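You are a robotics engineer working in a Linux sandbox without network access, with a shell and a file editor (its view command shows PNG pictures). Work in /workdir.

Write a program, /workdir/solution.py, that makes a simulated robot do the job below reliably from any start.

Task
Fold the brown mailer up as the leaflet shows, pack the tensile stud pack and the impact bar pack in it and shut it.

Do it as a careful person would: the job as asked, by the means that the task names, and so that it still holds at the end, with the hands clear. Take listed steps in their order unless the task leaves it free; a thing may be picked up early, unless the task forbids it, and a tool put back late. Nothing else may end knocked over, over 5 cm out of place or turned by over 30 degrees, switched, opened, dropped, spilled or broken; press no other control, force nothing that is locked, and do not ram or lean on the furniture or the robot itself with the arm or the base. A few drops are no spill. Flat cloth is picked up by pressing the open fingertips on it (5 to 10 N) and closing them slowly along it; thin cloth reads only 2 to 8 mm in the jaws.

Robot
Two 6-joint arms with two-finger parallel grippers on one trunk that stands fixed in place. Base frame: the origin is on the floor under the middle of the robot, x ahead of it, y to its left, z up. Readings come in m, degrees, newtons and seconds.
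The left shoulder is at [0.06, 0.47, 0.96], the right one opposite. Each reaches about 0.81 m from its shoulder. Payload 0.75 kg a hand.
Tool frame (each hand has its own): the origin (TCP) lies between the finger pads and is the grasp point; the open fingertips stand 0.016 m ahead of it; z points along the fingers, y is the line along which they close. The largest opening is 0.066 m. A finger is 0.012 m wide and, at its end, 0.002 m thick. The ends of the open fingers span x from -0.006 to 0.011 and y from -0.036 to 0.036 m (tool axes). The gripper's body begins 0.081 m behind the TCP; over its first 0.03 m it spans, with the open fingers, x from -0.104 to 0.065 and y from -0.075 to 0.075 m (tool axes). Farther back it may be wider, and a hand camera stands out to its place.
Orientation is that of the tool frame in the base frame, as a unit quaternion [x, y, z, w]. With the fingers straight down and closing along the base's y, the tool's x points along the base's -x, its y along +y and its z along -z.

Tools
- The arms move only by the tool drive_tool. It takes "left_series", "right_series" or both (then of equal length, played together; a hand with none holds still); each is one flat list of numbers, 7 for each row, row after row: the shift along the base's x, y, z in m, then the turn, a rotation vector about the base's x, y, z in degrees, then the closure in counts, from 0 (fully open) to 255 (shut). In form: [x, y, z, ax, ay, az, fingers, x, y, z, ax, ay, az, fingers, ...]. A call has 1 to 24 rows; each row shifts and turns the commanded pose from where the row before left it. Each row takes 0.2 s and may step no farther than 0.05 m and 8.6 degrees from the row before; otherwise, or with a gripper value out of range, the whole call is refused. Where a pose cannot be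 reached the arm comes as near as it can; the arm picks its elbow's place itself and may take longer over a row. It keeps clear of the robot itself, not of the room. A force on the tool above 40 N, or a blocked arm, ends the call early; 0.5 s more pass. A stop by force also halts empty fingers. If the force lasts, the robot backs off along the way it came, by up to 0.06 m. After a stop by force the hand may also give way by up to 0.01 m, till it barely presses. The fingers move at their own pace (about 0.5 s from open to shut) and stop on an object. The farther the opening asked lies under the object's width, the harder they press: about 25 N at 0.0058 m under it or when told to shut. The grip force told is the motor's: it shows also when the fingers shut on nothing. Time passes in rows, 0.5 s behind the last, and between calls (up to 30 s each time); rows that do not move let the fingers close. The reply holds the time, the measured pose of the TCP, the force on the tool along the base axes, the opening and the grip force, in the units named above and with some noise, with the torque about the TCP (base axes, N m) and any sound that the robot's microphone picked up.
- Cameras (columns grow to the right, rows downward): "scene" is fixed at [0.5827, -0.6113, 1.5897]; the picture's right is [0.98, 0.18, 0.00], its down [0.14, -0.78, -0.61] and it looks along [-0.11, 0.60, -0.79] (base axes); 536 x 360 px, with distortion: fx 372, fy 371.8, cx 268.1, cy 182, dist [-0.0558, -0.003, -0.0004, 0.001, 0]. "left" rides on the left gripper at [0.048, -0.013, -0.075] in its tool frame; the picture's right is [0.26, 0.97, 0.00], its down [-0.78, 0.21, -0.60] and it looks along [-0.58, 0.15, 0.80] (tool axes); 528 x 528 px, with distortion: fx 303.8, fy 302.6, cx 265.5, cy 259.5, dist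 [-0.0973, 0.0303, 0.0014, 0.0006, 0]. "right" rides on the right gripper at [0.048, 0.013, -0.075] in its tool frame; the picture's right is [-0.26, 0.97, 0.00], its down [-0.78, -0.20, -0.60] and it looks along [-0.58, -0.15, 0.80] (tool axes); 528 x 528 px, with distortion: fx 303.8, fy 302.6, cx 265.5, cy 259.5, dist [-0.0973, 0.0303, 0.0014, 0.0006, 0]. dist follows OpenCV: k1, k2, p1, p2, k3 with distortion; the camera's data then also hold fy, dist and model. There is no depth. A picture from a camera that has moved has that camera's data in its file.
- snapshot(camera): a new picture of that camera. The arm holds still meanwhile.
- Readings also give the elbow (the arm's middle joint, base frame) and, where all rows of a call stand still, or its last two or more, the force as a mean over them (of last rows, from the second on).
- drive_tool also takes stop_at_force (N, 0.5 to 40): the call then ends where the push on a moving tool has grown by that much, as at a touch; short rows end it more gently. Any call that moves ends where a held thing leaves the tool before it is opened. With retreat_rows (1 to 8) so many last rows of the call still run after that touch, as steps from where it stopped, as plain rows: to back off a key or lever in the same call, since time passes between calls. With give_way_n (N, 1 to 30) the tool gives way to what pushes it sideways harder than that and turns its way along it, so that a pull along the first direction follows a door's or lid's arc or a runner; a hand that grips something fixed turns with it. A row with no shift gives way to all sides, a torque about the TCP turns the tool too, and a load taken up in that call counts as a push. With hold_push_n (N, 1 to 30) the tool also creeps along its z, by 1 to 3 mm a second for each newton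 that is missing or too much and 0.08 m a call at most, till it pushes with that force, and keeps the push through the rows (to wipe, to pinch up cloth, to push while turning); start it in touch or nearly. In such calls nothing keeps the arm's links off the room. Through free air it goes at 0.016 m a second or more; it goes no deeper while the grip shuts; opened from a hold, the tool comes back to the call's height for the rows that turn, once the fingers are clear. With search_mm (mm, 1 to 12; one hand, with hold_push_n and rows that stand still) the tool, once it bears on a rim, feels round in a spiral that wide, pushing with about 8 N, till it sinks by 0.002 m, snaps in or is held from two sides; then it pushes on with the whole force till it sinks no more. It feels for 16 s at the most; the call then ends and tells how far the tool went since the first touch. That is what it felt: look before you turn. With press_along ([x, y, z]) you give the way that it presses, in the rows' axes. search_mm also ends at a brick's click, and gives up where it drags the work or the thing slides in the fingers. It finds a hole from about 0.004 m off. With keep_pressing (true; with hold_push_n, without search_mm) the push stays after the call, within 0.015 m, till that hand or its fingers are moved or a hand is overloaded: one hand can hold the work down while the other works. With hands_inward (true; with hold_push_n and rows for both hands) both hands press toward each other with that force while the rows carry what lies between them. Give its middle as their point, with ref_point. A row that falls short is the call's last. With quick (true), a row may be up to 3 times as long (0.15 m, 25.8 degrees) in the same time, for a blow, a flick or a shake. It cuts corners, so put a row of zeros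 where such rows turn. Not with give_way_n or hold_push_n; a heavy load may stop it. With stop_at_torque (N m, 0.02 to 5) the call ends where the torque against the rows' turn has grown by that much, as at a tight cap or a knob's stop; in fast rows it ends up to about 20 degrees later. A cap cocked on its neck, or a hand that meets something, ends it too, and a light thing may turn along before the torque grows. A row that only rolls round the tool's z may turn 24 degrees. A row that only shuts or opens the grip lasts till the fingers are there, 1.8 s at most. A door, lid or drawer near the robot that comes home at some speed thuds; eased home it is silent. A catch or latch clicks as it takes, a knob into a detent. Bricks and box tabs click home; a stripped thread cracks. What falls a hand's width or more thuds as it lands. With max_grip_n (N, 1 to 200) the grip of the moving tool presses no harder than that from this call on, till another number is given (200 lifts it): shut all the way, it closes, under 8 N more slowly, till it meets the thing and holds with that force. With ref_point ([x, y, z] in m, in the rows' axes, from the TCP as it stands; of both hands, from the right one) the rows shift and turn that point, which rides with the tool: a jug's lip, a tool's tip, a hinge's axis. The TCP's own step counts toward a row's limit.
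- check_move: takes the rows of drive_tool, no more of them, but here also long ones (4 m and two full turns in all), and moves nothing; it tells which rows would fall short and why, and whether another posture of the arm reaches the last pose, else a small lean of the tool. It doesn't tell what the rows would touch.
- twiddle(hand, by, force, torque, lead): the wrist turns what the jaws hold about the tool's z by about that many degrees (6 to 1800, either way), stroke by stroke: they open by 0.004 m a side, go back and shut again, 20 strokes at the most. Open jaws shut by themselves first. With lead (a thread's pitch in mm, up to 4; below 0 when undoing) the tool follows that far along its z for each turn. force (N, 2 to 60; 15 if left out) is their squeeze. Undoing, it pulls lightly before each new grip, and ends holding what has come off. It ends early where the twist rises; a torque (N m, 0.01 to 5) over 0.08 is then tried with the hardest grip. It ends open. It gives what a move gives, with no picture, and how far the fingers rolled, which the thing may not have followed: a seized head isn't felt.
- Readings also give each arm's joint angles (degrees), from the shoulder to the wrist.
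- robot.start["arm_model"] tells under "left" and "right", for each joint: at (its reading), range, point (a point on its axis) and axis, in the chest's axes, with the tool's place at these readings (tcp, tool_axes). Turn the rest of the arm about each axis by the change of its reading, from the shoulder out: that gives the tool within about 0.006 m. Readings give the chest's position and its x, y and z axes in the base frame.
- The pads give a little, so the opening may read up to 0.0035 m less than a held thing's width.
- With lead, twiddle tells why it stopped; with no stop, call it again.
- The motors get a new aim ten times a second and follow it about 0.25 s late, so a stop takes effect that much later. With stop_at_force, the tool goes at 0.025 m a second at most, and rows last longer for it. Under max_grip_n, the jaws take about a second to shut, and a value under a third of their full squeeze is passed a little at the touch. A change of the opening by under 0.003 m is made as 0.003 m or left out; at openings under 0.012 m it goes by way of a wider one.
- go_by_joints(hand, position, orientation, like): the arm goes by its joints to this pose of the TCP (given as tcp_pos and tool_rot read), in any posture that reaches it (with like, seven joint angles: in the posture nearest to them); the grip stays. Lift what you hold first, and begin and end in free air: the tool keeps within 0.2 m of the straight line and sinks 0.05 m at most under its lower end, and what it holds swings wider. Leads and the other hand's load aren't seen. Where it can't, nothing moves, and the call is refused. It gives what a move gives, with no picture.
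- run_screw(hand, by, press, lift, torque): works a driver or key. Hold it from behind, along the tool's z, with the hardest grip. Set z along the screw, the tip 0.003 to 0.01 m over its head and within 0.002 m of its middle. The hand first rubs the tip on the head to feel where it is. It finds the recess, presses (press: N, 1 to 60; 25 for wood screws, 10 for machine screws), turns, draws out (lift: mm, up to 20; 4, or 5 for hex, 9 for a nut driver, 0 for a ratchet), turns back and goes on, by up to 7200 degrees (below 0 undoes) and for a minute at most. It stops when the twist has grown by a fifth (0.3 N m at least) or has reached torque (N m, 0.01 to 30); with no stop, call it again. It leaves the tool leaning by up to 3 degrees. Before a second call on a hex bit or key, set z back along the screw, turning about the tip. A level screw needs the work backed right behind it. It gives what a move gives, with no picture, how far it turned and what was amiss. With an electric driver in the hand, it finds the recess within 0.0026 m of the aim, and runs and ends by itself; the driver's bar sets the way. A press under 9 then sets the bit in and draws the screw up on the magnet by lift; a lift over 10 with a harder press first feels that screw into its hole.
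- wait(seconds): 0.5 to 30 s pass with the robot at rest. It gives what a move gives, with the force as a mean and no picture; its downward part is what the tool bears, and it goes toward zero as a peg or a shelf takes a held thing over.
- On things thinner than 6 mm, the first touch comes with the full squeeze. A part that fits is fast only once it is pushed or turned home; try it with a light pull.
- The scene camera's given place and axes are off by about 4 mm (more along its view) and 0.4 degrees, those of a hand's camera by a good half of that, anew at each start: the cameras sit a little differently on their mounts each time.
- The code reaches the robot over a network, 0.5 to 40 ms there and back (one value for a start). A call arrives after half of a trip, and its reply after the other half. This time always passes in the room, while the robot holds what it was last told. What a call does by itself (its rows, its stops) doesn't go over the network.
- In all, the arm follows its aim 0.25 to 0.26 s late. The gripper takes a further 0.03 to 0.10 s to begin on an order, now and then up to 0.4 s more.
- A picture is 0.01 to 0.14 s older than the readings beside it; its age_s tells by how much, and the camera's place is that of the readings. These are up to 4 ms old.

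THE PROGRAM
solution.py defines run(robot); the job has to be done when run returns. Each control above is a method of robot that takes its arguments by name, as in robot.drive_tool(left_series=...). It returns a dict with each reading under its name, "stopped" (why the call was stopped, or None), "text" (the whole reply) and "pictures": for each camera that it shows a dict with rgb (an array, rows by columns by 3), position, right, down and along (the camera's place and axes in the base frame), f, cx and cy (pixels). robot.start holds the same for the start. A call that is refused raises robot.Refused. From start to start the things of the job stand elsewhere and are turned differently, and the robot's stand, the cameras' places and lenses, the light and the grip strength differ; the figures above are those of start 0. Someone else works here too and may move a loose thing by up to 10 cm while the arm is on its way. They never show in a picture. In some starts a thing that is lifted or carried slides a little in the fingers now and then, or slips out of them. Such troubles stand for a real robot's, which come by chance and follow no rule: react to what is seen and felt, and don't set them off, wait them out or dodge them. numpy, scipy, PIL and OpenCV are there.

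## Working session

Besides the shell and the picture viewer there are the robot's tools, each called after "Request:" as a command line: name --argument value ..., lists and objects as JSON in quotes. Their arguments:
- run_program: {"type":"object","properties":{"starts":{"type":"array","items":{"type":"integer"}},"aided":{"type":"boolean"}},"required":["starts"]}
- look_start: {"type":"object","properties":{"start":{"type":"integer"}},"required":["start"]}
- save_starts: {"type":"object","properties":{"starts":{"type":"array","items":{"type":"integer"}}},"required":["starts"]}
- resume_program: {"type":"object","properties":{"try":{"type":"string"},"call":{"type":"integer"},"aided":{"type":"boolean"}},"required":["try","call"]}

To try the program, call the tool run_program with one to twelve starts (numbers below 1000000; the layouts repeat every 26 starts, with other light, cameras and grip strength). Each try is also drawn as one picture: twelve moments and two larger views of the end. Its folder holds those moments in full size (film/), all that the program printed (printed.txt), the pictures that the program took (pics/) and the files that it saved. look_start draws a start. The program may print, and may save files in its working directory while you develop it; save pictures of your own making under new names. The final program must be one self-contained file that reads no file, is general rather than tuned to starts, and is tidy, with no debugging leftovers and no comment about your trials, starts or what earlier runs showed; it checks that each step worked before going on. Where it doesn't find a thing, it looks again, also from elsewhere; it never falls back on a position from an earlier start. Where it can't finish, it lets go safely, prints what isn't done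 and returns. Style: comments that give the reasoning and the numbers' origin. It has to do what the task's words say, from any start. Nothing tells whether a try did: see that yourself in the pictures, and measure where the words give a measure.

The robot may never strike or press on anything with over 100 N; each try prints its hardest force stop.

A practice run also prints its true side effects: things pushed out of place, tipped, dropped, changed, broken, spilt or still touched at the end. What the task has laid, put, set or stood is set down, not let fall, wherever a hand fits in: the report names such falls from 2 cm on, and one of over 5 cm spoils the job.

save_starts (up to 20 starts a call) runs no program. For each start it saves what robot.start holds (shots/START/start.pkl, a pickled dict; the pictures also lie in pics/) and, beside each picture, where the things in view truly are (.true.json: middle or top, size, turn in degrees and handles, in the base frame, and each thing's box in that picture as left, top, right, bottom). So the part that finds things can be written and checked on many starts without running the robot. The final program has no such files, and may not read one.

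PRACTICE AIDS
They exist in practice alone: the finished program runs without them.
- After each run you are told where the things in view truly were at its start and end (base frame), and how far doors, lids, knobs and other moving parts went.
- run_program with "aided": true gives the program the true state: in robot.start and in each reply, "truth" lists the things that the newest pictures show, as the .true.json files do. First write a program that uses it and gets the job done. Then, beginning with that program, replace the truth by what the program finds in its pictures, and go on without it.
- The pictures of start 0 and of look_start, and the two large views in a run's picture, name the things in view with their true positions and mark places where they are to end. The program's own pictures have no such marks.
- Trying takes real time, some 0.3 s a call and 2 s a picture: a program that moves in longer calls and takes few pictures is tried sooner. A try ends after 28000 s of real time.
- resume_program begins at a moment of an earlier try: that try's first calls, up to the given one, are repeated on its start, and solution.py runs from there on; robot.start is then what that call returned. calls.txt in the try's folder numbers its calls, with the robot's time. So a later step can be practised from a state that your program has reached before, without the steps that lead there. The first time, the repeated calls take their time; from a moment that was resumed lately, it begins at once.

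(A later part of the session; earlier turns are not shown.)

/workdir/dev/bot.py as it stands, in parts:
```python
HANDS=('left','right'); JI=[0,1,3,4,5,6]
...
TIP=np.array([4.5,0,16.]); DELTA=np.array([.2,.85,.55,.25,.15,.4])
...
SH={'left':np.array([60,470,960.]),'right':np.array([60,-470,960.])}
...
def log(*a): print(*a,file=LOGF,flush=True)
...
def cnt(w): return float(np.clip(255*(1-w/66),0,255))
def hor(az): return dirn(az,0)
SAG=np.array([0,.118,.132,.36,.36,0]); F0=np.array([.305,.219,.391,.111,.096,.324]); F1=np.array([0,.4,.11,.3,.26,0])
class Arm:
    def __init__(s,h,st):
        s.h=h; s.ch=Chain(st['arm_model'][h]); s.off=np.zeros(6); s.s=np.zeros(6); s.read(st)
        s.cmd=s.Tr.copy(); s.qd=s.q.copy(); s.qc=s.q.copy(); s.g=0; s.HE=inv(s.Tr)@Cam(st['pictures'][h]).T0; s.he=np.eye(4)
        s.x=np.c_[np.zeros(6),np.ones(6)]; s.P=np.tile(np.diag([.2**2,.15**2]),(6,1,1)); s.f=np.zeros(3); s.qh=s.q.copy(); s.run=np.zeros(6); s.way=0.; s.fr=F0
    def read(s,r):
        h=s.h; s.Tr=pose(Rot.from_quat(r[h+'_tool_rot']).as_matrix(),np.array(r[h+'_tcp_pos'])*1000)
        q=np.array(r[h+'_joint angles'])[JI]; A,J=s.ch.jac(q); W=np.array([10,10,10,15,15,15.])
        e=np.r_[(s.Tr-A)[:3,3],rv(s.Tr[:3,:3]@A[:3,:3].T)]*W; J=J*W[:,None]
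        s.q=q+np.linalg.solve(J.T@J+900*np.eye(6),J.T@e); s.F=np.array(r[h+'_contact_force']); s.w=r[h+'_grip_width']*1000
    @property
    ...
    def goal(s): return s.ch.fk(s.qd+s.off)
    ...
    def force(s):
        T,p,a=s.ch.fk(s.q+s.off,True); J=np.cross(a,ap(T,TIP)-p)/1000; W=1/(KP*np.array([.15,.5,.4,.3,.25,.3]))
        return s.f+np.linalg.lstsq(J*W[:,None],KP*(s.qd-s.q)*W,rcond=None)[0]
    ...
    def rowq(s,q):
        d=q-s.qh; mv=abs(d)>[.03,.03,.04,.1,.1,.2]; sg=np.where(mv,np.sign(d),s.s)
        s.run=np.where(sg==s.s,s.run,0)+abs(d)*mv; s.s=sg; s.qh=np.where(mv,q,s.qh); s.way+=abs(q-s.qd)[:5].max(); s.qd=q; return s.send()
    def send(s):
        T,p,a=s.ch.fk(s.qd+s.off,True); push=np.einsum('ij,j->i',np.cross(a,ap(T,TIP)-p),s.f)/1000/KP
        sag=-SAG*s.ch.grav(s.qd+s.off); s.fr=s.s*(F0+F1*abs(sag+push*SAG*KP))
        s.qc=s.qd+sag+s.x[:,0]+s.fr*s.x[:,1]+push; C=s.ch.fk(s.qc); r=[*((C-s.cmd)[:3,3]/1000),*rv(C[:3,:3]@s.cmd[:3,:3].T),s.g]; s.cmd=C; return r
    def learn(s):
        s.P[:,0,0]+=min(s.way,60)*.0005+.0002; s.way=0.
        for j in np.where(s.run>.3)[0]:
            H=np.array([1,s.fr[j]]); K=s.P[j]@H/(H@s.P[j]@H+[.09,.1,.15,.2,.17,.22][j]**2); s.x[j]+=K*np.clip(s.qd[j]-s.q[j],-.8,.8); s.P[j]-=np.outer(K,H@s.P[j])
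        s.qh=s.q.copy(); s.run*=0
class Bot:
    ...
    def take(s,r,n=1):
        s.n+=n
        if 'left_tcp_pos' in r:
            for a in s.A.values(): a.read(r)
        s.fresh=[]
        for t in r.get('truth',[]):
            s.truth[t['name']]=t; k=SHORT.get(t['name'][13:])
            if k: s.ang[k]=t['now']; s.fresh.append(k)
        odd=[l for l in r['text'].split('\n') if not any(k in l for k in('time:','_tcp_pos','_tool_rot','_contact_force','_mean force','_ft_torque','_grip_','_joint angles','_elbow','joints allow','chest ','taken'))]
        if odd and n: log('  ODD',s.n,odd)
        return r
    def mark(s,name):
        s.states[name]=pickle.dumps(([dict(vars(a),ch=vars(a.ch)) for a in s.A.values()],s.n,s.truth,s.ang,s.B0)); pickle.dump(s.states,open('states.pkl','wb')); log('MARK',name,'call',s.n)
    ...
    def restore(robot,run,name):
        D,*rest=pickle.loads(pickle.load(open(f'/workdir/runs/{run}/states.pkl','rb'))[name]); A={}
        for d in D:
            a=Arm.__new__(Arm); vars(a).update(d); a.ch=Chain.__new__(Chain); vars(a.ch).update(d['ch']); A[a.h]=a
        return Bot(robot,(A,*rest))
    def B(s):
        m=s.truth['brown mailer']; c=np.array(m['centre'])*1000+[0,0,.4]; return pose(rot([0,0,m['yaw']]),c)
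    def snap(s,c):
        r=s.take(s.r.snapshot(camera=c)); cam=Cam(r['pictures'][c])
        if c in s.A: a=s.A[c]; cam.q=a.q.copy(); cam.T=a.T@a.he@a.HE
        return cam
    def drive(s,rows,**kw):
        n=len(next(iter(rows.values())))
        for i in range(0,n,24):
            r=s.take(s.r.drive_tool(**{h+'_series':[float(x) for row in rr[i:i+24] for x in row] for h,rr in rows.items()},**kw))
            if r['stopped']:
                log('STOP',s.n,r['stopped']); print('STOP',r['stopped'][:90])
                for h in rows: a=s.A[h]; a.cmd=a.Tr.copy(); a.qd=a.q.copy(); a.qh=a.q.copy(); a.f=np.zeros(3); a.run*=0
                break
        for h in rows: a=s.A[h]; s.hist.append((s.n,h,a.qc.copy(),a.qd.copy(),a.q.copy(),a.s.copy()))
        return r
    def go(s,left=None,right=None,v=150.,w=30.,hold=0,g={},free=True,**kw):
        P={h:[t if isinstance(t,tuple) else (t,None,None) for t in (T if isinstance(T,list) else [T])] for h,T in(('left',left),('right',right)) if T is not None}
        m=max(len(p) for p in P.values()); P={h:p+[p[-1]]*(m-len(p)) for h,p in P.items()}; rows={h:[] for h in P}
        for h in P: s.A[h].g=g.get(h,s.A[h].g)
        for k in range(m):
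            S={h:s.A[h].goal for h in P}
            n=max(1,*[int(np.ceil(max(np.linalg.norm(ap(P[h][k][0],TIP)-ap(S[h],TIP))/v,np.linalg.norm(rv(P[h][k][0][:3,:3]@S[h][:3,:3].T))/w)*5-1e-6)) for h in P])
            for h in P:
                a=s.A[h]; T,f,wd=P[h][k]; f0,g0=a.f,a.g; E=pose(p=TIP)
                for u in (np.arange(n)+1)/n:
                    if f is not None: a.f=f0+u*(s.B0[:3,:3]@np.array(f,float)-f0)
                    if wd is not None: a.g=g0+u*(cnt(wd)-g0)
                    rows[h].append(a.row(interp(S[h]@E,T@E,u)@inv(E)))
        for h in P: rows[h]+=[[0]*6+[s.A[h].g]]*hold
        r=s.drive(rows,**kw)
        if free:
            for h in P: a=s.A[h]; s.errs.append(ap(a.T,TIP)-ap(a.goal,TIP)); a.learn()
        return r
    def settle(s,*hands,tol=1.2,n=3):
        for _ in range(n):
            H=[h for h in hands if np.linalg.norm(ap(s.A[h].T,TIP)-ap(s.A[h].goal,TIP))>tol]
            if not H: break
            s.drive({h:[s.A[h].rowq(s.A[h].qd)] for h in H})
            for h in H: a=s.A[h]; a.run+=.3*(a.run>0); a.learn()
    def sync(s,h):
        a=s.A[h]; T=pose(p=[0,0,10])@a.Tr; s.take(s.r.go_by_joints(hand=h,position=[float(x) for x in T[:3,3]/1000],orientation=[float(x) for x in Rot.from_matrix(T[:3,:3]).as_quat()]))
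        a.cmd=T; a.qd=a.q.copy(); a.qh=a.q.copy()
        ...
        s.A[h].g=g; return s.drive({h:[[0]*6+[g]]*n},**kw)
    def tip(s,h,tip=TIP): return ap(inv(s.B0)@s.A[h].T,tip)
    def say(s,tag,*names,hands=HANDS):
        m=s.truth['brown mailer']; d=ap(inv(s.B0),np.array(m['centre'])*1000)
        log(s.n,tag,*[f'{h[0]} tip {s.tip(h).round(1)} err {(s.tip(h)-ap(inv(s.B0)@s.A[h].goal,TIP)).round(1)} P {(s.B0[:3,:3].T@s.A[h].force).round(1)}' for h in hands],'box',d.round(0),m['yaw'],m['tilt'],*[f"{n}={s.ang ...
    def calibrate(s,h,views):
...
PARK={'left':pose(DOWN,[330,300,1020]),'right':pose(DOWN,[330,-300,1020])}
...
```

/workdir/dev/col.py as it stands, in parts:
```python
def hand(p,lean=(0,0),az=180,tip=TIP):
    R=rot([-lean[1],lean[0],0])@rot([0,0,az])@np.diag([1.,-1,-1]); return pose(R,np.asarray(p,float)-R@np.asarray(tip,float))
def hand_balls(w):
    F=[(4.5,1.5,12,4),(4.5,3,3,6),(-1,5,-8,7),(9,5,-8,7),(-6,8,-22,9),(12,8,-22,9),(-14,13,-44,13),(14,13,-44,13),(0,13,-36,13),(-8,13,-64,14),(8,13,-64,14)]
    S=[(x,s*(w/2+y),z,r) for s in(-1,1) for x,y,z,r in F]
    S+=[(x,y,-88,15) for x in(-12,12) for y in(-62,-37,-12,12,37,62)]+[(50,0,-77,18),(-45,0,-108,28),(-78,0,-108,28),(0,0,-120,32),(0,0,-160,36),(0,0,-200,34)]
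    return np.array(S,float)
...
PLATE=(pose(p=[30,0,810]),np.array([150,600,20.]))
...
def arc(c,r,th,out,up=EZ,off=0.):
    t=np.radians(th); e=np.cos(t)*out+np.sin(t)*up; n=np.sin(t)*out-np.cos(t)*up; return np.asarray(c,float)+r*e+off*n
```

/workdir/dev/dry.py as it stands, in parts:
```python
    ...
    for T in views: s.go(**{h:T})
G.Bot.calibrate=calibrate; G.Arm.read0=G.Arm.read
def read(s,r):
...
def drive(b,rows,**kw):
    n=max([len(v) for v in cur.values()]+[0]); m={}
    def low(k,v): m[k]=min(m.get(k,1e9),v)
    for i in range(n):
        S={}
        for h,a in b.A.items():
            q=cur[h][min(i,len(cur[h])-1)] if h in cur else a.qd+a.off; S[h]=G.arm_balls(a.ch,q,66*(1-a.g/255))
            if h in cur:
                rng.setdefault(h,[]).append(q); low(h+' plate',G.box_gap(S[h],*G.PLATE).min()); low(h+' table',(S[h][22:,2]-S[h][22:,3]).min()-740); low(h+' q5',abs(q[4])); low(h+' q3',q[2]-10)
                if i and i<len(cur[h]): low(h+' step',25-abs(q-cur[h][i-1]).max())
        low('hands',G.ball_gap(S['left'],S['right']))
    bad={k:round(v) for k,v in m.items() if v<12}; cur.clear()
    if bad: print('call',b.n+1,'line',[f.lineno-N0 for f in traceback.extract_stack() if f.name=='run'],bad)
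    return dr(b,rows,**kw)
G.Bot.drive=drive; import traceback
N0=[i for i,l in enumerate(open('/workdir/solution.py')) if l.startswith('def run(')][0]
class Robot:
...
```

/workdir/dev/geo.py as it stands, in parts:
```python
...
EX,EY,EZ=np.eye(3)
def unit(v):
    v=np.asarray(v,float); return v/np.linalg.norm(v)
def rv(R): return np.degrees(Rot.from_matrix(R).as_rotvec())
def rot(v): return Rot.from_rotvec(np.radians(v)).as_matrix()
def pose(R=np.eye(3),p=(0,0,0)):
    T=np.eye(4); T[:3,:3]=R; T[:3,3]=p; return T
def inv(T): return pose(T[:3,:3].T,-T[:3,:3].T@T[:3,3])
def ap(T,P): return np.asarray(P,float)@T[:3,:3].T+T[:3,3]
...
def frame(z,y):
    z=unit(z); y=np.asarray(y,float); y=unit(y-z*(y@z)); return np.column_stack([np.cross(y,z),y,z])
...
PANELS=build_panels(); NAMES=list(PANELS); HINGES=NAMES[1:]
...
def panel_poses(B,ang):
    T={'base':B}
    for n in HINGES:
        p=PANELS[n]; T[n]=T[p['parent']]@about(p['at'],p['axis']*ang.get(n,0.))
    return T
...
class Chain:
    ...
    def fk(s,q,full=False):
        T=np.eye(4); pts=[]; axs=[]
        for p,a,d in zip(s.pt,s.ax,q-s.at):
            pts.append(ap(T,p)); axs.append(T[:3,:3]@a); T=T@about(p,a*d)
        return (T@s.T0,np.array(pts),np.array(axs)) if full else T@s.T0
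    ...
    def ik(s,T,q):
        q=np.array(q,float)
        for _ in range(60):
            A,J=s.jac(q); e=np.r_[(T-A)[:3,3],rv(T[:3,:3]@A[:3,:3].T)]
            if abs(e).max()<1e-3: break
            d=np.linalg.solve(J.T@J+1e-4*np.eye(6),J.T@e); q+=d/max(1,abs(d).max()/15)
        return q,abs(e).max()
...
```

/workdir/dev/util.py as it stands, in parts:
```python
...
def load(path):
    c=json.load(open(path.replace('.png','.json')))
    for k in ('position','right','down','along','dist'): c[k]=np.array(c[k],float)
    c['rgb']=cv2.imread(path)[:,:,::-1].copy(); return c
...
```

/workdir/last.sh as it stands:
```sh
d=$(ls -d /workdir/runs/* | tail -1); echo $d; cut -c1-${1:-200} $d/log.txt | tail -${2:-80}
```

```bash
cd /workdir; python3 - <<'E'
s=open('dev/bot.py').read()
s=s.replace("class Arm:\n","class Arm:\n    pt=TIP\n")
s=s.replace("J=np.cross(a,ap(T,TIP)-p)/1000; W=","J=np.cross(a,ap(T,s.pt)-p)/1000; W=").replace("np.cross(a,ap(T,TIP)-p),s.f)","np.cross(a,ap(T,s.pt)-p),s.f)")
s=s.replace("E=pose(p=TIP)","E=pose(p=a.pt)")
s=s.replace("def tip(s,h,tip=TIP): return ap(inv(s.B0)@s.A[h].T,tip)","def tip(s,h,tip=None): return ap(inv(s.B0)@s.A[h].T,s.A[h].pt if tip is None else tip)")
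s=s.replace("ap(inv(s.B0)@s.A[h].goal,TIP)).round(1)} P","ap(inv(s.B0)@s.A[h].goal,s.A[h].pt)).round(1)} P")
s=s.replace("odd=[l for l in r['text'].split('\\n') if not any(k in l for k in(","odd=[l for l in r['text'].split('\\n') if not any(k in l for k in('stops so far',")
open('dev/bot.py','w').write(s)
E
cat > dev/prim.py <<'E'
def orient(lean,az): return hand((0,0,0),lean,az)[:3,:3]
def low_corner(R,ys,z=16.):
    """the lowest of the fingertip's corners, among the tool y values given"""
    C=np.array([(x,y,z) for x in(0,9.5) for y in ys]); zz=C@R[2]; return C[zz<zz.min()+.3].mean(0)
class Hand:
    def __init__(s,b,h): s.b=b; s.h=h; s.a=b.A[h]; s.names=()
    def T(s,p,R,pt=None): return s.b.B0@pose(R,np.asarray(p,float)-R@(s.a.pt if pt is None else np.asarray(pt,float)))
    @property
    def p(s): return s.b.tip(s.h)
    @property
    def R(s): return (inv(s.b.B0)@s.a.goal)[:3,:3]
    @property
    def aim(s): return ap(inv(s.b.B0)@s.a.goal,s.a.pt)
    @property
    def F(s): return s.b.B0[:3,:3].T@s.a.force
    def go(s,*W,**k): return s.b.go(**{s.h:list(W)},**k)
    def to(s,p,R=None,f=None,w=None,v=40,free=False,**k): return s.go((s.T(p,s.R if R is None else R),f,w),v=v,free=free,**k)
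    def say(s,t,snap=False):
        if snap: s.b.snap('scene')
        s.b.say(t+f' w={s.a.w:.0f}',*s.names,hands=[s.h])
    def arrive(s,p,R,w,pt=TIP,via=(),up=110,back=10):
        s.a.pt=np.asarray(pt,float); p=np.asarray(p,float)
        s.go(*via,(s.T(p+[0,0,up],R),None,w),s.T(p+[0,0,back],R)); s.b.settle(s.h)
    def leave(s,d=(0,0,110)):
        s.go((s.T(s.aim,s.R),(0,0,0),None),s.T(s.aim+unit(d)*15,s.R),s.T(s.aim+d,s.R),v=80)
    def hold(s,p,lean,az,w,f=16):
        R=orient(lean,az); c=low_corner(R,[0]); s.arrive((*p,1.4),R,w,c); s.to((*p,1.4),v=25); s.to((*p,1.4),f=(0,0,-f),hold=1); s.say('hold')
    def trace(s,W,fmax=10,gain=.8,v=30,w=20,extra=None,tag='',snap=()):
        """W: (T,f,w); the load that the model lacks is learnt from the joints' deflection"""
        x=np.zeros(3) if extra is None else extra
        for i,(T,f,wd) in enumerate(W):
            f=np.zeros(3) if f is None else np.asarray(f,float); t=f+x; t=t*min(1,fmax/(np.linalg.norm(t)+1e-9))
            s.go((T,t,wd),v=v,w=w,free=False); x=t-f+gain*(s.F-t); s.say(f'{tag}{i}',i in snap)
        return x
    def pry(s,c,out,R0,r,top,fn,ft):
        """friction lift: open jaws, the outer finger's pad on the edge, r from the hinge point c"""
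        c=np.asarray(c,float); sg=np.sign(R0[:,1]@out); pt=low_corner(R0,[34*sg]); e=c+out*r-[0,0,1.4]
        s.arrive(e+out*6,R0,66,pt,back=8); s.b.snap('scene')
        s.to(e+out*6-[0,0,2],f=(0,0,-2),v=20,hold=1); z=s.p[2]; s.say('down')
        e[2]=z; s.to(e-out*1.5,f=-out*ft*.7-EZ*2,v=15,hold=1); s.say('push'); e=s.p; s.to(e,f=-out*ft-EZ*1,hold=1); e=s.p; s.say('push2')
        c=e-out*r; rr=r
        for T in np.array_split(np.arange(3,top+1,3.),4):
            s.go(*[(s.T(arc(c,rr,t,out),R0),-arc((0,0,0),ft,t,out)+arc((0,0,0),fn*min(1,t/12),t+90,out),None) for t in T],v=30,free=False)
            d=s.p-c; rr=np.hypot(d@out,d[2]); s.say(f'pry {T[-1]} r={rr:.1f}')
        s.go(*[(s.T(arc(c,r+d,t,out),R0),(0,0,0),None) for d,t in((3,top-5),(12,top*.6))],v=40,free=False); s.leave(); s.say('pried',True)
E
cat > b.sh <<'E'
cat /workdir/dev/geo.py /workdir/dev/bot.py /workdir/dev/col.py /workdir/dev/prim.py /workdir/dev/$1.py > /workdir/solution.py
E
cat > dev/e17.py <<'E'
def run(robot):
    b=Bot.restore(robot,'027_start4','back'); b.B0=b.B(); L,R=Hand(b,'left'),Hand(b,'right')
    R.leave(); L.go(L.T((-230,184,90),L.R),L.T((-230,150,220),orient((-10,0),180))); b.sync('left'); L.go(L.T((-150,50,200),orient((-20,0),180))); b.settle('left')
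    R.go(R.T((80,-120,160),orient((0,-8),0)))
    L.hold((20,22),(-35,0),180,30,18); b.mark('held')
    R.names=('front',); c=np.array([55,-61.5,0])
    R.pry(c,-EY,orient((5,-8),0),58.9,51,3.4,8); b.mark('pried')
    t0=b.ang['front']; O=orient((5,-40),0); pt=low_corner(O,[2*np.sign(O[1,1])]); e=arc(c,58.9,t0,-EY); p=np.array([55,e[1]-6,max(e[2]-16,3)])
    R.arrive(p,O,0,pt,back=0); R.say('under')
    W=[(R.T(arc(c,46,t,-EY,off=1.4),O),arc((0,0,0),4.3,max(t,70)+90,-EY),None) for t in(20,35,50,65,80,95,110,120,130,140,148,155)]
    R.trace(W,fmax=14,tag='sweep',snap=(11,))
    R.go(*[(R.T(arc(c,46,t,-EY,off=1.4),O),arc((0,0,0),4.3*max(t-75,0)/75,t+90,-EY),None) for t in(130,100,75,55)],v=50,free=False); R.leave((0,-40,100)); R.say('end',True); b.mark('front'); log(b.ang)
E
sh b.sh e17; sed -i "s/^G.Bot.calibrate=calibrate;/G.Bot.calibrate=calibrate;/" dev/dry.py; python3 dev/dry.py 4; tail -5 /tmp/dry/log.txt
```

```text
call 59 line [5] {'left q5': 9}
call 60 line [5] {'left q5': 8}
call 61 line [5] {'left q5': 8}
call 69 line [7] {'hands': 9}
call 70 line [7] {'hands': 2}
call 71 line [7] {'hands': 7}
call 74 line [9] {'right plate': -10, 'right step': -14}
call 75 line [11] {'right plate': -7}
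call 79 line [11] {'right q5': 11}
call 80 line [11] {'right q5': 10}
call 81 line [11] {'right q5': 10}
call 82 line [11] {'right q5': 10}
call 83 line [11] {'right q5': 9}
call 84 line [11] {'right q5': 9}
call 85 line [11] {'right q5': 9}
call 86 line [11] {'right q5': 9}
call 88 line [12] {'right q5': 9}
right min [  55.    7.   84. -141.    9.  -74.] max [ 66.  44. 128.   3.  60.  76.]
left min [  3.  -7.  66.   1.   8. -71.] max [ 53.  53. 116.  45.  82.  -1.]
85 sweep10 w=0 r tip [ 55.  -23.2  25.6] err [0. 0. 0.] P [ 0.   2.3 -3.6] box [ 0.  0. -0.] -53.0 0 front=0.0
87 sweep11 w=0 r tip [ 55.  -20.4  20.7] err [0. 0. 0.] P [ 0.   1.8 -3.9] box [ 0.  0. -0.] -53.0 0 front=0.0
90 end w=0 r tip [  55.  -129.   136.9] err [0. 0. 0.] P [0. 0. 0.] box [ 0.  0. -0.] -53.0 0 front=0.0
MARK front call 90
{'outerL': 0.0, 'topL': 0.0, 'fearL': -0.0, 'innerL': 0.0, 'bearL': 0.0, 'front': 0.0, 'back': -0.0, 'wingL': 0.0, 'lid': -0.0, 'outerR': 0.0, 'fearR': -0.0, 'bearR': 0.0, 'innerR': -0.0, 'topR': -0.0, 'wingR': 0.4, 'tuck': -0.8}
```

```bash
cd /workdir; cat > dev/plan.py <<'E'
def spin(axis,deg):
    """rotation matrices about one axis, for an array of angles"""
    K=np.cross(np.eye(3),axis); t=np.radians(deg)[...,None,None]; return np.eye(3)+np.sin(t)*K+(1-np.cos(t))*(K@K)
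class Reach:
    """closed-form joint angles for many poses at once (elbow up, wrist bent down)"""
    def __init__(s,ch):
        T,p,a=ch.fk(np.zeros(6),True); s.ch=ch; s.S=p[1]; s.a=a; s.R0=T[:3,:3]; s.w=ap(inv(T),p[4]); s.er=np.cross(a[1],EZ)
        s.L=np.linalg.norm([p[2]-p[1],p[4]-p[2]],axis=1); s.p0=[np.arctan2(-d[2],d@s.er) for d in(p[2]-p[1],p[4]-p[2])]
        s.E=np.column_stack([a[3],a[4],np.cross(a[3],a[4])])
    def __call__(s,T):
        W=T[:,:3,:3]@s.w+T[:,:3,3]; d=W-s.S; x,y=d@s.er,d@s.a[1]; az=np.degrees(np.arctan2(y,x)); r=np.hypot(x,y); D=np.hypot(r,d[:,2]); l1,l2=s.L
        pit=np.arctan2(-d[:,2],r); p1=pit-np.arccos(np.clip((D*D+l1*l1-l2*l2)/(2*D*l1),-1,1)); p2=pit+np.arccos(np.clip((D*D+l2*l2-l1*l1)/(2*D*l2),-1,1))
        q2=np.degrees(p1-s.p0[0]); q23=np.degrees(p2-s.p0[1]); A=spin(EZ,az); M=s.E.T@np.swapaxes(A@spin(s.a[1],q23),1,2)@T[:,:3,:3]@s.R0.T@s.E
        q=np.column_stack([az*s.a[0][2],q2,q23-q2,*np.degrees([np.arctan2(M[:,1,0],-M[:,2,0]),np.arccos(np.clip(M[:,0,0],-1,1)),np.arctan2(M[:,0,1],M[:,0,2])])])
        elbow=s.S+l1*(np.cos(p1)[:,None]*(A@s.er)-np.sin(p1)[:,None]*EZ)
        return q,W,elbow,l1+l2-D
H0=hand_balls(0.); HW=(hand_balls(1.)-H0)[:,:3]; FING=np.arange(len(H0)+6)<22
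def balls(T,w,W,E):
    P=np.einsum('nij,nkj->nki',T[:,:3,:3],H0[:,:3]+np.reshape(w,(-1,1,1))*HW*np.ones((len(T),1,1)))+T[:,None,:3,3]
    return np.concatenate([P,W[:,None]+(E-W)[:,None]*np.array([.17,.34,.5,.67,.84,1])[:,None]],1)
RAD=np.r_[H0[:,3],[32]*6]
def gap_box(P,T,half,rad=RAD):
    d=abs((P-T[:3,3])@T[:3,:3])-half; return np.linalg.norm(np.maximum(d,0),axis=-1)+np.minimum(d.max(-1),0)-rad
def slabs(B,ang,names=HINGES):
    T=panel_poses(B,ang); out=[]
    for n in names:
        P=PANELS[n]['poly']; lo,hi=P.min(0),P.max(0); out.append((T[n]@pose(p=[*(lo+hi)/2,0]),np.array([*(hi-lo)/2,1.4])))
    return out
def margins(b,h,T,w,card=(),fingers=False,other=True):
    """clearances (mm or alike) of the arm at the poses T, by kind"""
    a=b.A[h]; T=np.asarray(T); q,W,E,slack=Reach(a.ch)(T); P=balls(T,w,W,E); m={}; lim=a.ch.lim; qq=q-a.off
    m['reach']=slack-15; m['limit']=2*np.minimum(qq-lim[:,0],lim[:,1]-qq).min(1)-6; m['wrist']=2*(q[:,4]-12)
    m['plate']=gap_box(P,*PLATE).min(1); m['table']=(P[:,~FING,2]-RAD[~FING]).min(1)-b.B0[2,3]+5
    if other:
        o=b.A['left' if h=='right' else 'right']; To=o.goal[None]; U=balls(To,66*(1-o.g/255),*Reach(o.ch)(To)[1:3])[0]
        m['hands']=(np.linalg.norm(P[:,:,None]-U,axis=3)-RAD[:,None]-RAD).min((1,2))
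    k=slice(None) if fingers else ~FING
    if len(card): m['card']=np.min([gap_box(P[:,k],*c,RAD[k]).min(1) for c in card],0)+8
    return m,q
def choose(b,h,make,options,card=(),tag=''):
    """the option (cost, arguments) whose path make(arguments) keeps best clear"""
    best=None
    for cost,o in sorted(options,key=lambda t:t[0]):
        if best and 25-cost<best[0]: break
        T,w=zip(*make(*o)); m,q=margins(b,h,T,np.array(w),card); low={k:v.min() for k,v in m.items()}
        if len(q)>1: low['jump']=60-abs(np.diff(q,axis=0)).max()/2
        sc=min(25,*low.values())-cost
        if not best or sc>best[0]: best=(sc,o,low)
    log('choose',tag,h,best[1],{k:round(v) for k,v in best[2].items() if v<25}); return best[1]
def travel(b,h,T,w=None,v=45.):
    """free move by joint angles, over the card, to the pose T"""
    a=b.A[h]; rc=Reach(a.ch); q0=a.qd+a.off; q1=a.ch.ik(T,rc(T[None])[0][0])[0]; card=slabs(b.B0,b.ang); w0=66*(1-a.g/255); w=w0 if w is None else w; best=None
    def lifted(T,z,pull):
        p=T[:3,3]; return rc(pose(T[:3,:3],p+[0,0,z]+pull*unit((SH[h]-p)*[1,1,0]))[None])[0][0]
    for cost,z,pull in((0,0,0),(2,60,0),(4,60,80),(5,130,40),(6,130,140),(8,200,120),(9,60,200)):
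        K=[q0,q1] if z==0 else [q0,lifted(a.goal,z,pull),lifted(T,z,pull),q1]; Q=[]
        for qa,qb in zip(K,K[1:]):
            n=int(np.ceil((abs(qb-qa)*[1.9,1.9,1.5,1.2,1.2,1]).max()/(v/5)*1.3+1e-6)); Q+=list(qa+(qb-qa)*((np.arange(n)+1)/n)[:,None])
        m,_=margins(b,h,[a.ch.fk(q) for q in Q],max(w,w0),card,True); low={k:x.min() for k,x in m.items()}; sc=min(25,*low.values())-cost
        if not best or sc>best[0]: best=(sc,Q,low)
        if sc>=25-cost: break
    if best[0]<10: log('travel',h,{k:round(x) for k,x in best[2].items() if x<15})
    a.g=cnt(w); rows=[]
    for q in best[1]:
        q=q-a.off; A,C=a.ch.fk(a.qd),a.ch.fk(q); n=int(max(np.linalg.norm((A-C)[:3,3])/40,np.linalg.norm(rv(A[:3,:3].T@C[:3,:3]))/7))+1; qa=a.qd
        rows+=[a.rowq(qa+(q-qa)*(k+1)/n) for k in range(n)]
    b.drive({h:rows}); a.learn()
E
cat > /tmp/t.py <<'E'
exec(open('/workdir/dev/geo.py').read()+open('/workdir/dev/bot.py').read()+open('/workdir/dev/col.py').read()+open('/workdir/dev/plan.py').read())
st=pickle.load(open('/workdir/shots/4/start.pkl','rb'))
for h in HANDS:
    ch=Chain(st['arm_model'][h]); rc=Reach(ch); Q=np.random.uniform([-60,-20,40,-150,10,-170],[80,60,150,150,110,170],(50,6))
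    q,W,E,sl=rc(np.array([ch.fk(q) for q in Q])); print(np.median(abs(q-Q),0),abs(q-Q).max(0),rc.L,rc.w)
E
cd /tmp; python3 t.py
```

```text
[0.   0.   0.   0.01 0.   0.01] [0.02 0.02 0.04 0.04 0.02 0.04] [305.89 299.99] [  -0.12    0.03 -199.74]
[0.01 0.01 0.03 0.01 0.01 0.02] [0.03 0.05 0.11 0.08 0.05 0.06] [305.88 299.9 ] [  -0.01   -0.03 -199.77]
```

```bash
cd /workdir; cat > dev/prim.py <<'E'
def orient(lean,az): return hand((0,0,0),lean,az)[:3,:3]
def tilted(out,lean,side,flip):
    """jaws along out; the hand leans sideways within the pads' plane, then outward"""
    return rot(np.cross(EZ,out)*lean)@rot(out*side)@frame(-EZ,out*flip)
def low_corner(R,ys,z=16.):
    """the lowest of the fingertip's corners, among the tool y values given"""
    C=np.array([(x,y,z) for x in(0,9.5) for y in ys]); zz=C@R[2]; return C[zz<zz.min()+.3].mean(0)
def sides(pref=0,span=40,k=.15): return [(k*abs(d),(pref+d,f)) for d in range(-span,span+1,10) for f in(1,-1) if abs(pref+d)<=45]
class Hand:
    def __init__(s,b,h): s.b=b; s.h=h; s.a=b.A[h]; s.names=()
    def T(s,p,R,pt=None): return s.b.B0@pose(R,np.asarray(p,float)-R@(s.a.pt if pt is None else np.asarray(pt,float)))
    @property
    def p(s): return s.b.tip(s.h)
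    @property
    def R(s): return (inv(s.b.B0)@s.a.goal)[:3,:3]
    @property
    def aim(s): return ap(inv(s.b.B0)@s.a.goal,s.a.pt)
    @property
    def F(s): return s.b.B0[:3,:3].T@s.a.force
    def go(s,*W,**k): return s.b.go(**{s.h:list(W)},**k)
    def to(s,p,R=None,f=None,w=None,v=40,free=False,**k): return s.go((s.T(p,s.R if R is None else R),f,w),v=v,free=free,**k)
    def say(s,t,snap=False):
        if snap: s.b.snap('scene')
        s.b.say(t+f' w={s.a.w:.0f}',*s.names,hands=[s.h])
    def choose(s,make,options,card=(),tag='',ang={}): return choose(s.b,s.h,make,options,slabs(s.b.B0,{**s.b.ang,**ang},card),tag)
    def arrive(s,p,R,w,pt=TIP,d=None,back=10):
        s.a.pt=np.asarray(pt,float); p=np.asarray(p,float); d=(0,0,70) if d is None else d
        travel(s.b,s.h,s.T(p+d,R),w); s.go(s.T(p+unit(d)*back,R),v=80); s.b.settle(s.h)
    def leave(s,d=(0,0,70)):
        s.go((s.T(s.aim,s.R),(0,0,0),None),s.T(s.aim+unit(d)*15,s.R),s.T(s.aim+d,s.R),v=80)
    def home(s): travel(s.b,s.h,PARK[s.h])
    def hold(s,p,toward,lean,w,f=16,card=('back','lid')):
        def R_(a,l,flip): return tilted(hor(a+90),0,l,flip)
        o=s.choose(lambda *o:[(s.T((*p,z),R_(*o),TIP),w) for z in(2,70)],[(abs(da)*.2+abs(dl)*.5,(toward+da,lean+dl,fl)) for da in range(-45,46,15) for dl in(-15,-10,-5,0,5) for fl in(1,-1)],card,'hold')
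        R=R_(*o); s.arrive((*p,1.4),R,w,low_corner(R,[0])); s.to((*p,1.4),v=25); s.to((*p,1.4),f=(0,0,-f),hold=1); s.say('hold')
    def trace(s,W,fmax=10,gain=.8,v=30,w=20,extra=None,tag='',snap=()):
        """W: (T,f,w); the load that the model lacks is learnt from the joints' deflection"""
        x=np.zeros(3) if extra is None else extra
        for i,(T,f,wd) in enumerate(W):
            f=np.zeros(3) if f is None else np.asarray(f,float); t=f+x; t=t*min(1,fmax/(np.linalg.norm(t)+1e-9))
            s.go((T,t,wd),v=v,w=w,free=False); x=t-f+gain*(s.F-t); s.say(f'{tag}{i}',i in snap)
        return x
    def pry(s,c,out,r,top,fn,ft,card=('back','lid')):
        """friction lift: open jaws, the outer finger's pad on the edge, r from the hinge point c"""
        c=np.asarray(c,float); e=c+out*r-[0,0,1.4]
        side,flip=s.choose(lambda side,flip:[(s.T(p,tilted(out,8,side,flip),(4.5,34*flip,16)),66) for p in(e+out*6+EZ*70,e+out*6,arc(c,r,top,out))],sides(),card,'pry')
        R0=tilted(out,8,side,flip); s.arrive(e+out*6,R0,66,low_corner(R0,[34*flip]),back=8); s.b.snap('scene')
        s.to(e+out*6-[0,0,2],f=(0,0,-2),v=20,hold=1); z=s.p[2]; s.say('down')
        e[2]=z; s.to(e-out*1.5,f=-out*ft*.7-EZ*2,v=15,hold=1); s.say('push'); e=s.p; s.to(e,f=-out*ft-EZ*1,hold=1); e=s.p; s.say('push2')
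        c=e-out*r; rr=r
        for T in np.array_split(np.arange(3,top+1,3.),4):
            s.go(*[(s.T(arc(c,rr,t,out),R0),-arc((0,0,0),ft,t,out)+arc((0,0,0),fn*min(1,t/12),t+90,out),None) for t in T],v=30,free=False)
            d=s.p-c; rr=np.hypot(d@out,d[2]); s.say(f'pry {T[-1]} r={rr:.1f}')
        s.go(*[(s.T(arc(c,r+d,t,out),R0),(0,0,0),None) for d,t in((3,top-5),(12,top*.6))],v=40,free=False); s.leave(); s.say('pried',True)
E
cat > b.sh <<'E'
cat /workdir/dev/geo.py /workdir/dev/bot.py /workdir/dev/col.py /workdir/dev/plan.py /workdir/dev/prim.py /workdir/dev/$1.py > /workdir/solution.py
E
cat > dev/e17.py <<'E'
def run(robot):
    b=Bot.restore(robot,'027_start4','back'); b.B0=b.B(); L,R=Hand(b,'left'),Hand(b,'right')
    R.leave(); R.home(); L.go(L.T((-230,184,90),L.R)); L.home(); b.sync('left'); L.go(pose(p=[10,-10,-20])@PARK['left']); b.settle('left')
    L.hold((15,22),180,35,30,18); b.mark('held')
    R.names=('front',); c=np.array([60,-61.5,0]); out=-EY
    R.pry(c,out,58.9,51,3.4,8); b.mark('pried')
    t0=b.ang['front']; e=arc(c,58.9,t0,out); p=np.array([60,e[1]-3,max(e[2]-14,2)]); w=32
    def make(side,flip):
        O=tilted(out,20,side,flip); pt=low_corner(O,[(w/2+.5)*flip])
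        return [(R.T(p,O,pt),w)]+[(R.T(arc(c,46,t,out,off=1.4),O,pt),w) for t in(20,35,50,65,80,95,110,120,130,140,148,155)]
    side,flip=R.choose(make,sides(),tag='sweep'); O=tilted(out,20,side,flip); P=make(side,flip)
    R.arrive(p,O,w,low_corner(O,[(w/2+.5)*flip]),back=0); R.say('under')
    W=[(R.T(arc(c,58.9,t,out,off=1.4)-arc((0,0,0),13,max(70,t),out),O),arc((0,0,0),4.3,max(t,80)+90,out),None) for t in(t0+5,35,50,65,80,95,110,120,130,140,148,155)]
    R.trace(W,fmax=14,tag='sweep',snap=(11,))
    R.go(*[(R.T(arc(c,46,t,out,off=1.4),O),arc((0,0,0),4.3*max(t-75,0)/75,t+90,out),None) for t in(130,100,75,60)],v=50,free=False); R.leave((0,-20,70)); R.say('end',True); b.mark('front'); log(b.ang)
E
sh b.sh e17; python3 dev/dry.py 4; grep -E "choose|travel" /tmp/dry/log.txt
```

```text
right min [  32.   -7.   86.  -24.   29. -153.] max [ 66.  44. 114.  73.  81.  48.]
left min [  3.  -7.  66.   0.  25. -71.] max [ 45.  53. 106.  57.  82. 107.]
choose hold left (150, 35, 1) {}
choose pry right (0, 1) {}
choose sweep right (-30, 1) {}
```

Request:
resume_program --try "027_start4" --call 53 --aided true

```text
start 4: the program ran to its end; ended at 157 s after 51 calls; force stops 2, the hardest at 40 N; side effects: sp mailer is still touched; picture: runs/028_start4/film.png
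truly, at the start (base frame, m): brown mailer middle [0.371, 0.027, 0.741], turned -53.0 degrees; tensile stud pack middle [0.647, -0.148, 0.756], turned -17.0 degrees; brown mailer inside top [0.375, 0.029, 0.743], turned -53.0 degrees; impact bar pack middle [0.62, -0.24, 0.756], turned -17.0 degrees; brown mailer left outer wall middle [0.294, 0.129, 0.741], turned to 0.0 degrees (shut 90.0, open 0.0); brown mailer left wall top middle [0.274, 0.155, 0.741], turned to 0.0 degrees (shut 90.0, open 0.0); brown mailer left front ear middle [0.226, 0.07, 0.741], turned to -0.0 degrees (shut 90.0, open 0.0); brown mailer left inner wall middle [0.255, 0.181, 0.741], turned to 0.0 degrees (shut 90.0, open 0.0); brown mailer left back ear middle [0.369, 0.179, 0.741], turned to 0.0 degrees (shut 90.0, open 0.0); brown mailer front wall middle [0.299, -0.028, 0.741], turned to 0.0 degrees (shut 90.0, open 0.0); brown mailer back wall middle [0.444, 0.082, 0.741], turned to -0.0 degrees (shut 90.0, open 0.0); brown mailer left lid wing middle [0.451, 0.223, 0.741], turned to 0.0 degrees (shut 90.0, open 0.0); brown mailer lid middle [0.515, 0.136, 0.741], turned to -0.0 degrees (shut 90.0, open 0.0); brown mailer right outer wall middle [0.449, -0.075, 0.741], turned to 0.0 degrees (shut 90.0, open 0.0); brown mailer right front ear middle [0.374, -0.125, 0.741], turned to -0.0 degrees (shut 90.0, open 0.0); brown mailer right back ear middle [0.517, -0.016, 0.741], turned to 0.0 degrees (shut 90.0, open 0.0)
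truly, at the end (base frame, m): brown mailer middle [0.375, 0.029, 0.741], turned -50.0 degrees; tensile stud pack middle [0.647, -0.148, 0.756], turned -17.0 degrees; brown mailer inside top [0.378, 0.031, 0.743], turned -50.0 degrees; impact bar pack middle [0.62, -0.24, 0.756], turned -17.0 degrees; brown mailer back wall middle [0.43, 0.074, 0.77], turned to 71.2 degrees (shut 90.0, open 0.0); brown mailer front wall middle [0.305, -0.029, 0.742], turned to 0.1 degrees (shut 90.0, open 0.0); brown mailer right outer wall middle [0.456, -0.07, 0.742], turned to 0.0 degrees (shut 90.0, open 0.0); brown mailer right back ear middle [0.511, -0.017, 0.766], turned to -12.9 degrees (shut 90.0, open 0.0); brown mailer lid middle [0.467, 0.105, 0.843], turned to -22.0 degrees (shut 90.0, open 0.0); brown mailer right front ear middle [0.384, -0.123, 0.742], turned to 0.0 degrees (shut 90.0, open 0.0); brown mailer left outer wall middle [0.294, 0.127, 0.742], turned to 0.1 degrees (shut 90.0, open 0.0); brown mailer right wall top middle [0.477, -0.095, 0.742], turned to -0.0 degrees (shut 90.0, open 0.0); brown mailer right lid wing middle [0.537, 0.021, 0.844], turned to 0.4 degrees (shut 90.0, open 0.0); brown mailer left front ear middle [0.228, 0.066, 0.742], turned to 0.0 degrees (shut 90.0, open 0.0); brown mailer left wall top middle [0.273, 0.153, 0.742], turned to -0.0 degrees (shut 90.0, open 0.0); brown mailer left lid wing middle [0.399, 0.189, 0.844], turned to -0.1 degrees (shut 90.0, open 0.0)
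truly, parts that move: brown mailer left outer wall turns from 90 (shut) to 0 (open) degrees: 0 at the start, 0 to 0.1 on the way, 0.1 at the end; brown mailer left wall top turns from 90 (shut) to 0 (open) degrees: 0 at the start, 0 to 0 on the way, -0 at the end; brown mailer left front ear turns from 90 (shut) to 0 (open) degrees: -0 at the start, -0 to -0 on the way, 0 at the end; brown mailer left inner wall turns from 90 (shut) to 0 (open) degrees: 0 at the start, 0 to 0 on the way, -0 at the end; brown mailer left back ear turns from 90 (shut) to 0 (open) degrees: 0 at the start, -27.8 to 0 on the way, -12.9 at the end; brown mailer front wall turns from 90 (shut) to 0 (open) degrees: 0 at the start, 0 to 0.9 on the way, 0.1 at the end; brown mailer back wall turns from 90 (shut) to 0 (open) degrees: -0 at the start, -0 to 145.1 on the way, 71.2 at the end; brown mailer left lid wing turns from 90 (shut) to 0 (open) degrees: 0 at the start, -0.1 to 0 on the way, -0.1 at the end
STOP stopped in row 3 (right hand): the force on the tool passed its limit at 40 N (the reading
```

```bash
cd /workdir; sh last.sh 170
```

```text
/workdir/runs/028_start4
choose hold left (210, 35, -1) {}
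66 hold w=30 l tip [16.2 21.4  1.9] err [ 1.2 -0.6  0.5] P [ -2.8  -0.2 -13.4] box [ 1.  1. -0.] -53.0 0
MARK held call 66
choose pry right (-10, -1) {}
73 down w=66 r tip [  70.7 -125.9   -0.2] err [10.7  0.5  3.2] P [-2.7  4.5 -2.1] box [ 1.  1. -0.] -53.0 0 front=0.9
74 push w=66 r tip [  71.1 -117.6    1.1] err [11.1  1.3  1.3] P [-2.9 11.1  0.3] box [ 1.  3. -0.] -51.0 0 front=0.2
75 push2 w=66 r tip [  87.6 -107.8    7.7] err [16.5  9.8  6.6] P [-3.5  8.  -2.8] box [ 2.  4. -0.] -51.0 0 front=0.1
76 pry 15.0 r=46.2 w=66 r tip [101.4 -87.5  33.1] err [13.8 18.3 10.2] P [-2.7  6.8 -2.3] box [ 2.  4. -0.] -51.0 0 front=0.1
77 pry 27.0 r=39.5 w=66 r tip [101.5 -71.9  39.8] err [13.9 18.2 11.1] P [-2.7  6.8 -5.1] box [ 2.  4. -0.] -51.0 0 front=0.1
78 pry 39.0 r=39.3 w=66 r tip [103.  -61.1  45. ] err [15.4 18.5 12.5] P [-3.1  7.2 -7.4] box [ 2.  4. -0.] -51.0 0 front=0.1
79 pry 51.0 r=35.5 w=66 r tip [102.6 -60.7  41.1] err [15.  12.9  2.9] P [-2.2  4.5 -1.1] box [ 2.  4. -0.] -51.0 0 front=0.1
82 pried w=66 r tip [  94.2 -102.9  114.9] err [6.7 7.  1.1] P [-2.6  7.3 -2. ] box [ 2.  4. -0.] -51.0 0 front=0.1
MARK pried call 82
choose sweep right (-30, 1) {}
88 under w=32 r tip [  67.2 -134.7    0.1] err [  7.2 -11.3  -1.9] P [-19.6  45.4 -30.9] box [ 2.  4. -0.] -51.0 0 front=0.1
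  ODD 89 ['stopped in row 3 (right hand): the force on the tool passed its limit at 40 N (the readings are from after the stop); the commanded pose is now the measured on
STOP 89 stopped in row 3 (right hand): the force on the tool passed its limit at 40 N (the readings are from after the stop); the commanded pose is now the measured one
89 sweep0 w=32 r tip [  66.7 -127.2   -0.4] err [0. 0. 0.] P [0. 0. 0.] box [ 2.  4. -0.] -51.0 0 front=0.1
90 sweep1 w=32 r tip [  69.3 -117.4    5.2] err [  9.3 -11.3 -15.3] P [ 11.6 -33.1  39.9] box [ 2.  4. -0.] -51.0 0 front=0.1
91 sweep2 w=32 r tip [  65.5 -108.8   22.5] err [  5.5 -12.8  -9.5] P [ 13.1 -37.5  36. ] box [ 2.  5. -0.] -51.0 0 front=0.1
92 sweep3 w=32 r tip [ 64.7 -99.4  23.5] err [  4.7 -16.1 -17.1] P [ 12.6 -36.2  33.3] box [ 2.  5. -0.] -51.0 0 front=0.1
93 sweep4 w=32 r tip [ 64.2 -86.1  27.7] err [  4.2 -15.3 -17.2] P [ 10.7 -31.3  28.7] box [ 2.  5. -0.] -51.0 0 front=0.1
94 sweep5 w=32 r tip [ 63.7 -74.3  27.7] err [  3.7 -15.4 -18.2] P [ 10.3 -30.2  28.2] box [ 2.  5. -0.] -51.0 0 front=0.1
95 sweep6 w=32 r tip [ 63.9 -61.6  26.4] err [  3.9 -14.5 -17.2] P [  9.9 -31.1  25.1] box [ 2.  5. -0.] -51.0 0 front=0.1
96 sweep7 w=32 r tip [ 63.1 -55.2  21.8] err [  3.1 -15.4 -18.6] P [ 10.8 -34.   26.3] box [ 2.  5. -0.] -51.0 0 front=0.1
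97 sweep8 w=32 r tip [ 62.5 -48.9  16.8] err [  2.5 -15.9 -19.3] P [ 10.9 -34.1  26.1] box [ 2.  5. -0.] -51.0 0 front=0.1
98 sweep9 w=32 r tip [ 63.4 -43.   10.6] err [  3.4 -15.8 -19.9] P [ 10.4 -33.9  25.4] box [ 2.  5. -0.] -51.0 0 front=0.1
99 sweep10 w=32 r tip [ 63.7 -39.6   6.2] err [  3.7 -16.3 -19.3] P [  9.  -30.8  22.3] box [ 2.  5. -0.] -51.0 0 front=0.1
101 sweep11 w=32 r tip [ 63.4 -35.7   2.8] err [  3.4 -15.2 -17.9] P [  8.1 -28.6  19.4] box [ 1.  5. -0.] -51.0 0 front=0.1
104 end w=32 r tip [  62.9 -110.9   91.6] err [  2.9  -5.2 -17.5] P [ 13.  -34.6  30.5] box [ 1.  5. -0.] -50.0 0 front=0.1
MARK front call 104
{'outerL': 0.1, 'topL': -0.0, 'fearL': 0.0, 'innerL': -0.0, 'bearL': -12.9, 'front': 0.1, 'back': 71.2, 'wingL': -0.1, 'lid': -22.0, 'outerR': 0.0, 'fearR': 0.0, 'bearR':
```

```bash
cd /workdir; python3 - <<'E'
s=open('dev/bot.py').read()
s=s.replace("""    def learn(s):
""","""    def learn(s):
        A,G=s.T,s.goal; e=np.linalg.norm(ap(A,TIP)-ap(G,TIP)); er=np.linalg.norm(rv(A[:3,:3]@G[:3,:3].T))
        if e>4 or er>1.8: log('resync',s.h,round(e,1),round(er,1)); s.cmd=s.ch.fk(s.qc+s.q-s.qd); s.qh=s.q.copy(); s.run*=0; return
""")
s=s.replace("""                for h in rows: a=s.A[h]; a.cmd=a.Tr.copy(); a.qd=a.q.copy(); a.qh=a.q.copy(); a.f=np.zeros(3); a.run*=0
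                break""","""                for a in s.A.values(): a.cmd=a.Tr.copy(); a.qd=a.q.copy(); a.qh=a.q.copy(); a.f=np.zeros(3); a.run*=0
                raise Stop()""")
s=s.replace("class Arm:","class Stop(Exception): pass\nclass Arm:")
open('dev/bot.py','w').write(s)
s=open('dev/prim.py').read()
s+='''
def run(robot):
    try: main(robot)
    except Stop: pass
'''
s=s.replace("d=s.p-c; rr=np.hypot(d@out,d[2]); s.say(f'pry {T[-1]} r={rr:.1f}')","d=s.p-c; rr=np.hypot(d@out,d[2]); s.say(f'pry {T[-1]} r={rr:.1f}')\n            if rr<r-8: raise Stop()")
open('dev/prim.py','w').write(s)
s=open('dev/dry.py').read()
s=s.replace("f.name=='run'","f.name=='main'").replace("l.startswith('def run(')","l.startswith('def main(')")
open('dev/dry.py','w').write(s)
E
sed -i 's/def run(robot)/def main(robot)/; s/b.sync(.left.); //' dev/e17.py; sh b.sh e17; python3 dev/dry.py 4 >/dev/null
```

```text
(no output)
```

Request:
resume_program --try "027_start4" --call 53 --aided true

```text
start 4: the program crashed; ended at 88 s after 2 calls; force stops 0; side effects: none; picture: runs/029_start4/film.png
truly, at the start (base frame, m): brown mailer middle [0.371, 0.027, 0.741], turned -53.0 degrees; tensile stud pack middle [0.647, -0.148, 0.756], turned -17.0 degrees; brown mailer inside top [0.375, 0.029, 0.743], turned -53.0 degrees; impact bar pack middle [0.62, -0.24, 0.756], turned -17.0 degrees; brown mailer left outer wall middle [0.294, 0.129, 0.741], turned to 0.0 degrees (shut 90.0, open 0.0); brown mailer left wall top middle [0.274, 0.155, 0.741], turned to 0.0 degrees (shut 90.0, open 0.0); brown mailer left front ear middle [0.226, 0.07, 0.741], turned to -0.0 degrees (shut 90.0, open 0.0); brown mailer left inner wall middle [0.255, 0.181, 0.741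], turned to 0.0 degrees (shut 90.0, open 0.0); brown mailer left back ear middle [0.369, 0.179, 0.741], turned to 0.0 degrees (shut 90.0, open 0.0); brown mailer front wall middle [0.299, -0.028, 0.741], turned to 0.0 degrees (shut 90.0, open 0.0); brown mailer back wall middle [0.444, 0.082, 0.741], turned to -0.0 degrees (shut 90.0, open 0.0); brown mailer left lid wing middle [0.451, 0.223, 0.741], turned to 0.0 degrees (shut 90.0, open 0.0); brown mailer lid middle [0.515, 0.136, 0.741], turned to -0.0 degrees (shut 90.0, open 0.0); brown mailer right outer wall middle [0.449, -0.075, 0.741], turned to 0.0 degrees (shut 90.0, open 0.0); brown mailer right front ear middle [0.374, -0.125, 0.741], turned to -0.0 degrees (shut 90.0, open 0.0); brown mailer right back ear middle [0.517, -0.016, 0.741], turned to 0.0 degrees (shut 90.0, open 0.0)
truly, at the end (base frame, m): brown mailer middle [0.37, 0.027, 0.741], turned -53.0 degrees; tensile stud pack middle [0.647, -0.148, 0.756], turned -17.0 degrees; brown mailer inside top [0.374, 0.03, 0.743], turned -53.0 degrees; impact bar pack middle [0.62, -0.24, 0.756], turned -17.0 degrees; brown mailer lid middle [0.463, 0.098, 0.844], turned to -21.8 degrees (shut 90.0, open 0.0); brown mailer tuck flap middle [0.507, 0.131, 0.911], turned to -0.8 degrees (shut 90.0, open 0.0); brown mailer left lid wing middle [0.398, 0.185, 0.845], turned to -0.1 degrees (shut 90.0, open 0.0); brown mailer front wall middle [0.298, -0.028, 0.742], turned to 0.9 degrees (shut 90.0, open 0.0); brown mailer back wall middle [0.426, 0.07, 0.77], turned to 72.6 degrees (shut 90.0, open 0.0); brown mailer left outer wall middle [0.293, 0.129, 0.742], turned to 0.0 degrees (shut 90.0, open 0.0); brown mailer left front ear middle [0.225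, 0.07, 0.742], turned to 0.0 degrees (shut 90.0, open 0.0); brown mailer right lid wing middle [0.53, 0.012, 0.845], turned to 0.4 degrees (shut 90.0, open 0.0); brown mailer left back ear middle [0.357, 0.17, 0.767], turned to -12.9 degrees (shut 90.0, open 0.0); brown mailer left wall top middle [0.273, 0.155, 0.742], turned to -0.0 degrees (shut 90.0, open 0.0); brown mailer right back ear middle [0.505, -0.023, 0.767], turned to -12.9 degrees (shut 90.0, open 0.0); brown mailer right outer wall middle [0.448, -0.075, 0.742], turned to 0.0 degrees (shut 90.0, open 0.0)
truly, parts that move: brown mailer left outer wall turns from 90 (shut) to 0 (open) degrees: 0 at the start, 0 to 0 on the way, 0 at the end; brown mailer left wall top turns from 90 (shut) to 0 (open) degrees: 0 at the start, 0 to 0 on the way, -0 at the end; brown mailer left front ear turns from 90 (shut) to 0 (open) degrees: -0 at the start, -0 to -0 on the way, 0 at the end; brown mailer left inner wall turns from 90 (shut) to 0 (open) degrees: 0 at the start, 0 to 0 on the way, -0 at the end; brown mailer left back ear turns from 90 (shut) to 0 (open) degrees: 0 at the start, -12.9 to 0 on the way, -12.9 at the end; brown mailer front wall turns from 90 (shut) to 0 (open) degrees: 0 at the start, 0 to 0.9 on the way, 0.9 at the end; brown mailer back wall turns from 90 (shut) to 0 (open) degrees: -0 at the start, -0 to 72.7 on the way, 72.6 at the end; brown mailer left lid wing turns from 90 (shut) to 0 (open) degrees: 0 at the start, -0.1 to 0 on the way, -0.1 at the end
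Traceback (most recent call last):
  File "solution.py", line 434, in run
    try: main(robot)
         ~~~~^^^^^^^
  File "solution.py", line 438, in main
    R.leave(); R.home(); L.go(L.T((-230,184,90),L.R)); L.home(); L.go(pose(p=[10,-10,-20])@PARK['left']); b.settle('left')
               ~~~~~~^^
  File "solution.py", line 407, in home
    def home(s): travel(s.b,s.h,PARK[s.h])
                 ~~~~~~^^^^^^^^^^^^^^^^^^^
  File "solution.py", line 376, in travel
    b.drive({h:rows}); a.learn()
    ~~~~~~~^^^^^^^^^^
  File "solution.py", line 218, in drive
    r=s.take(s.r.drive_tool(**{h+'_series':[float(x) for row in rr[i:i+24] for x in row] for h,rr in rows.items()},**kw))
             ~~~~~~~~~~~~~~^^^^^^^^^^^^^^^^^^^^^^^^^^^^^^^^^^^^^^^^^^^^^^^^^^^^^^^^^^^^^^^^^^^^^^^^^^^^^^^^^^^^^^^^^^^^^
Refused: row 1 steps farther than a row can; nothing moved
```

```bash
cd /workdir; sh last.sh 150
```

```text
/workdir/runs/029_start4
resync right 26.6 3.0
```

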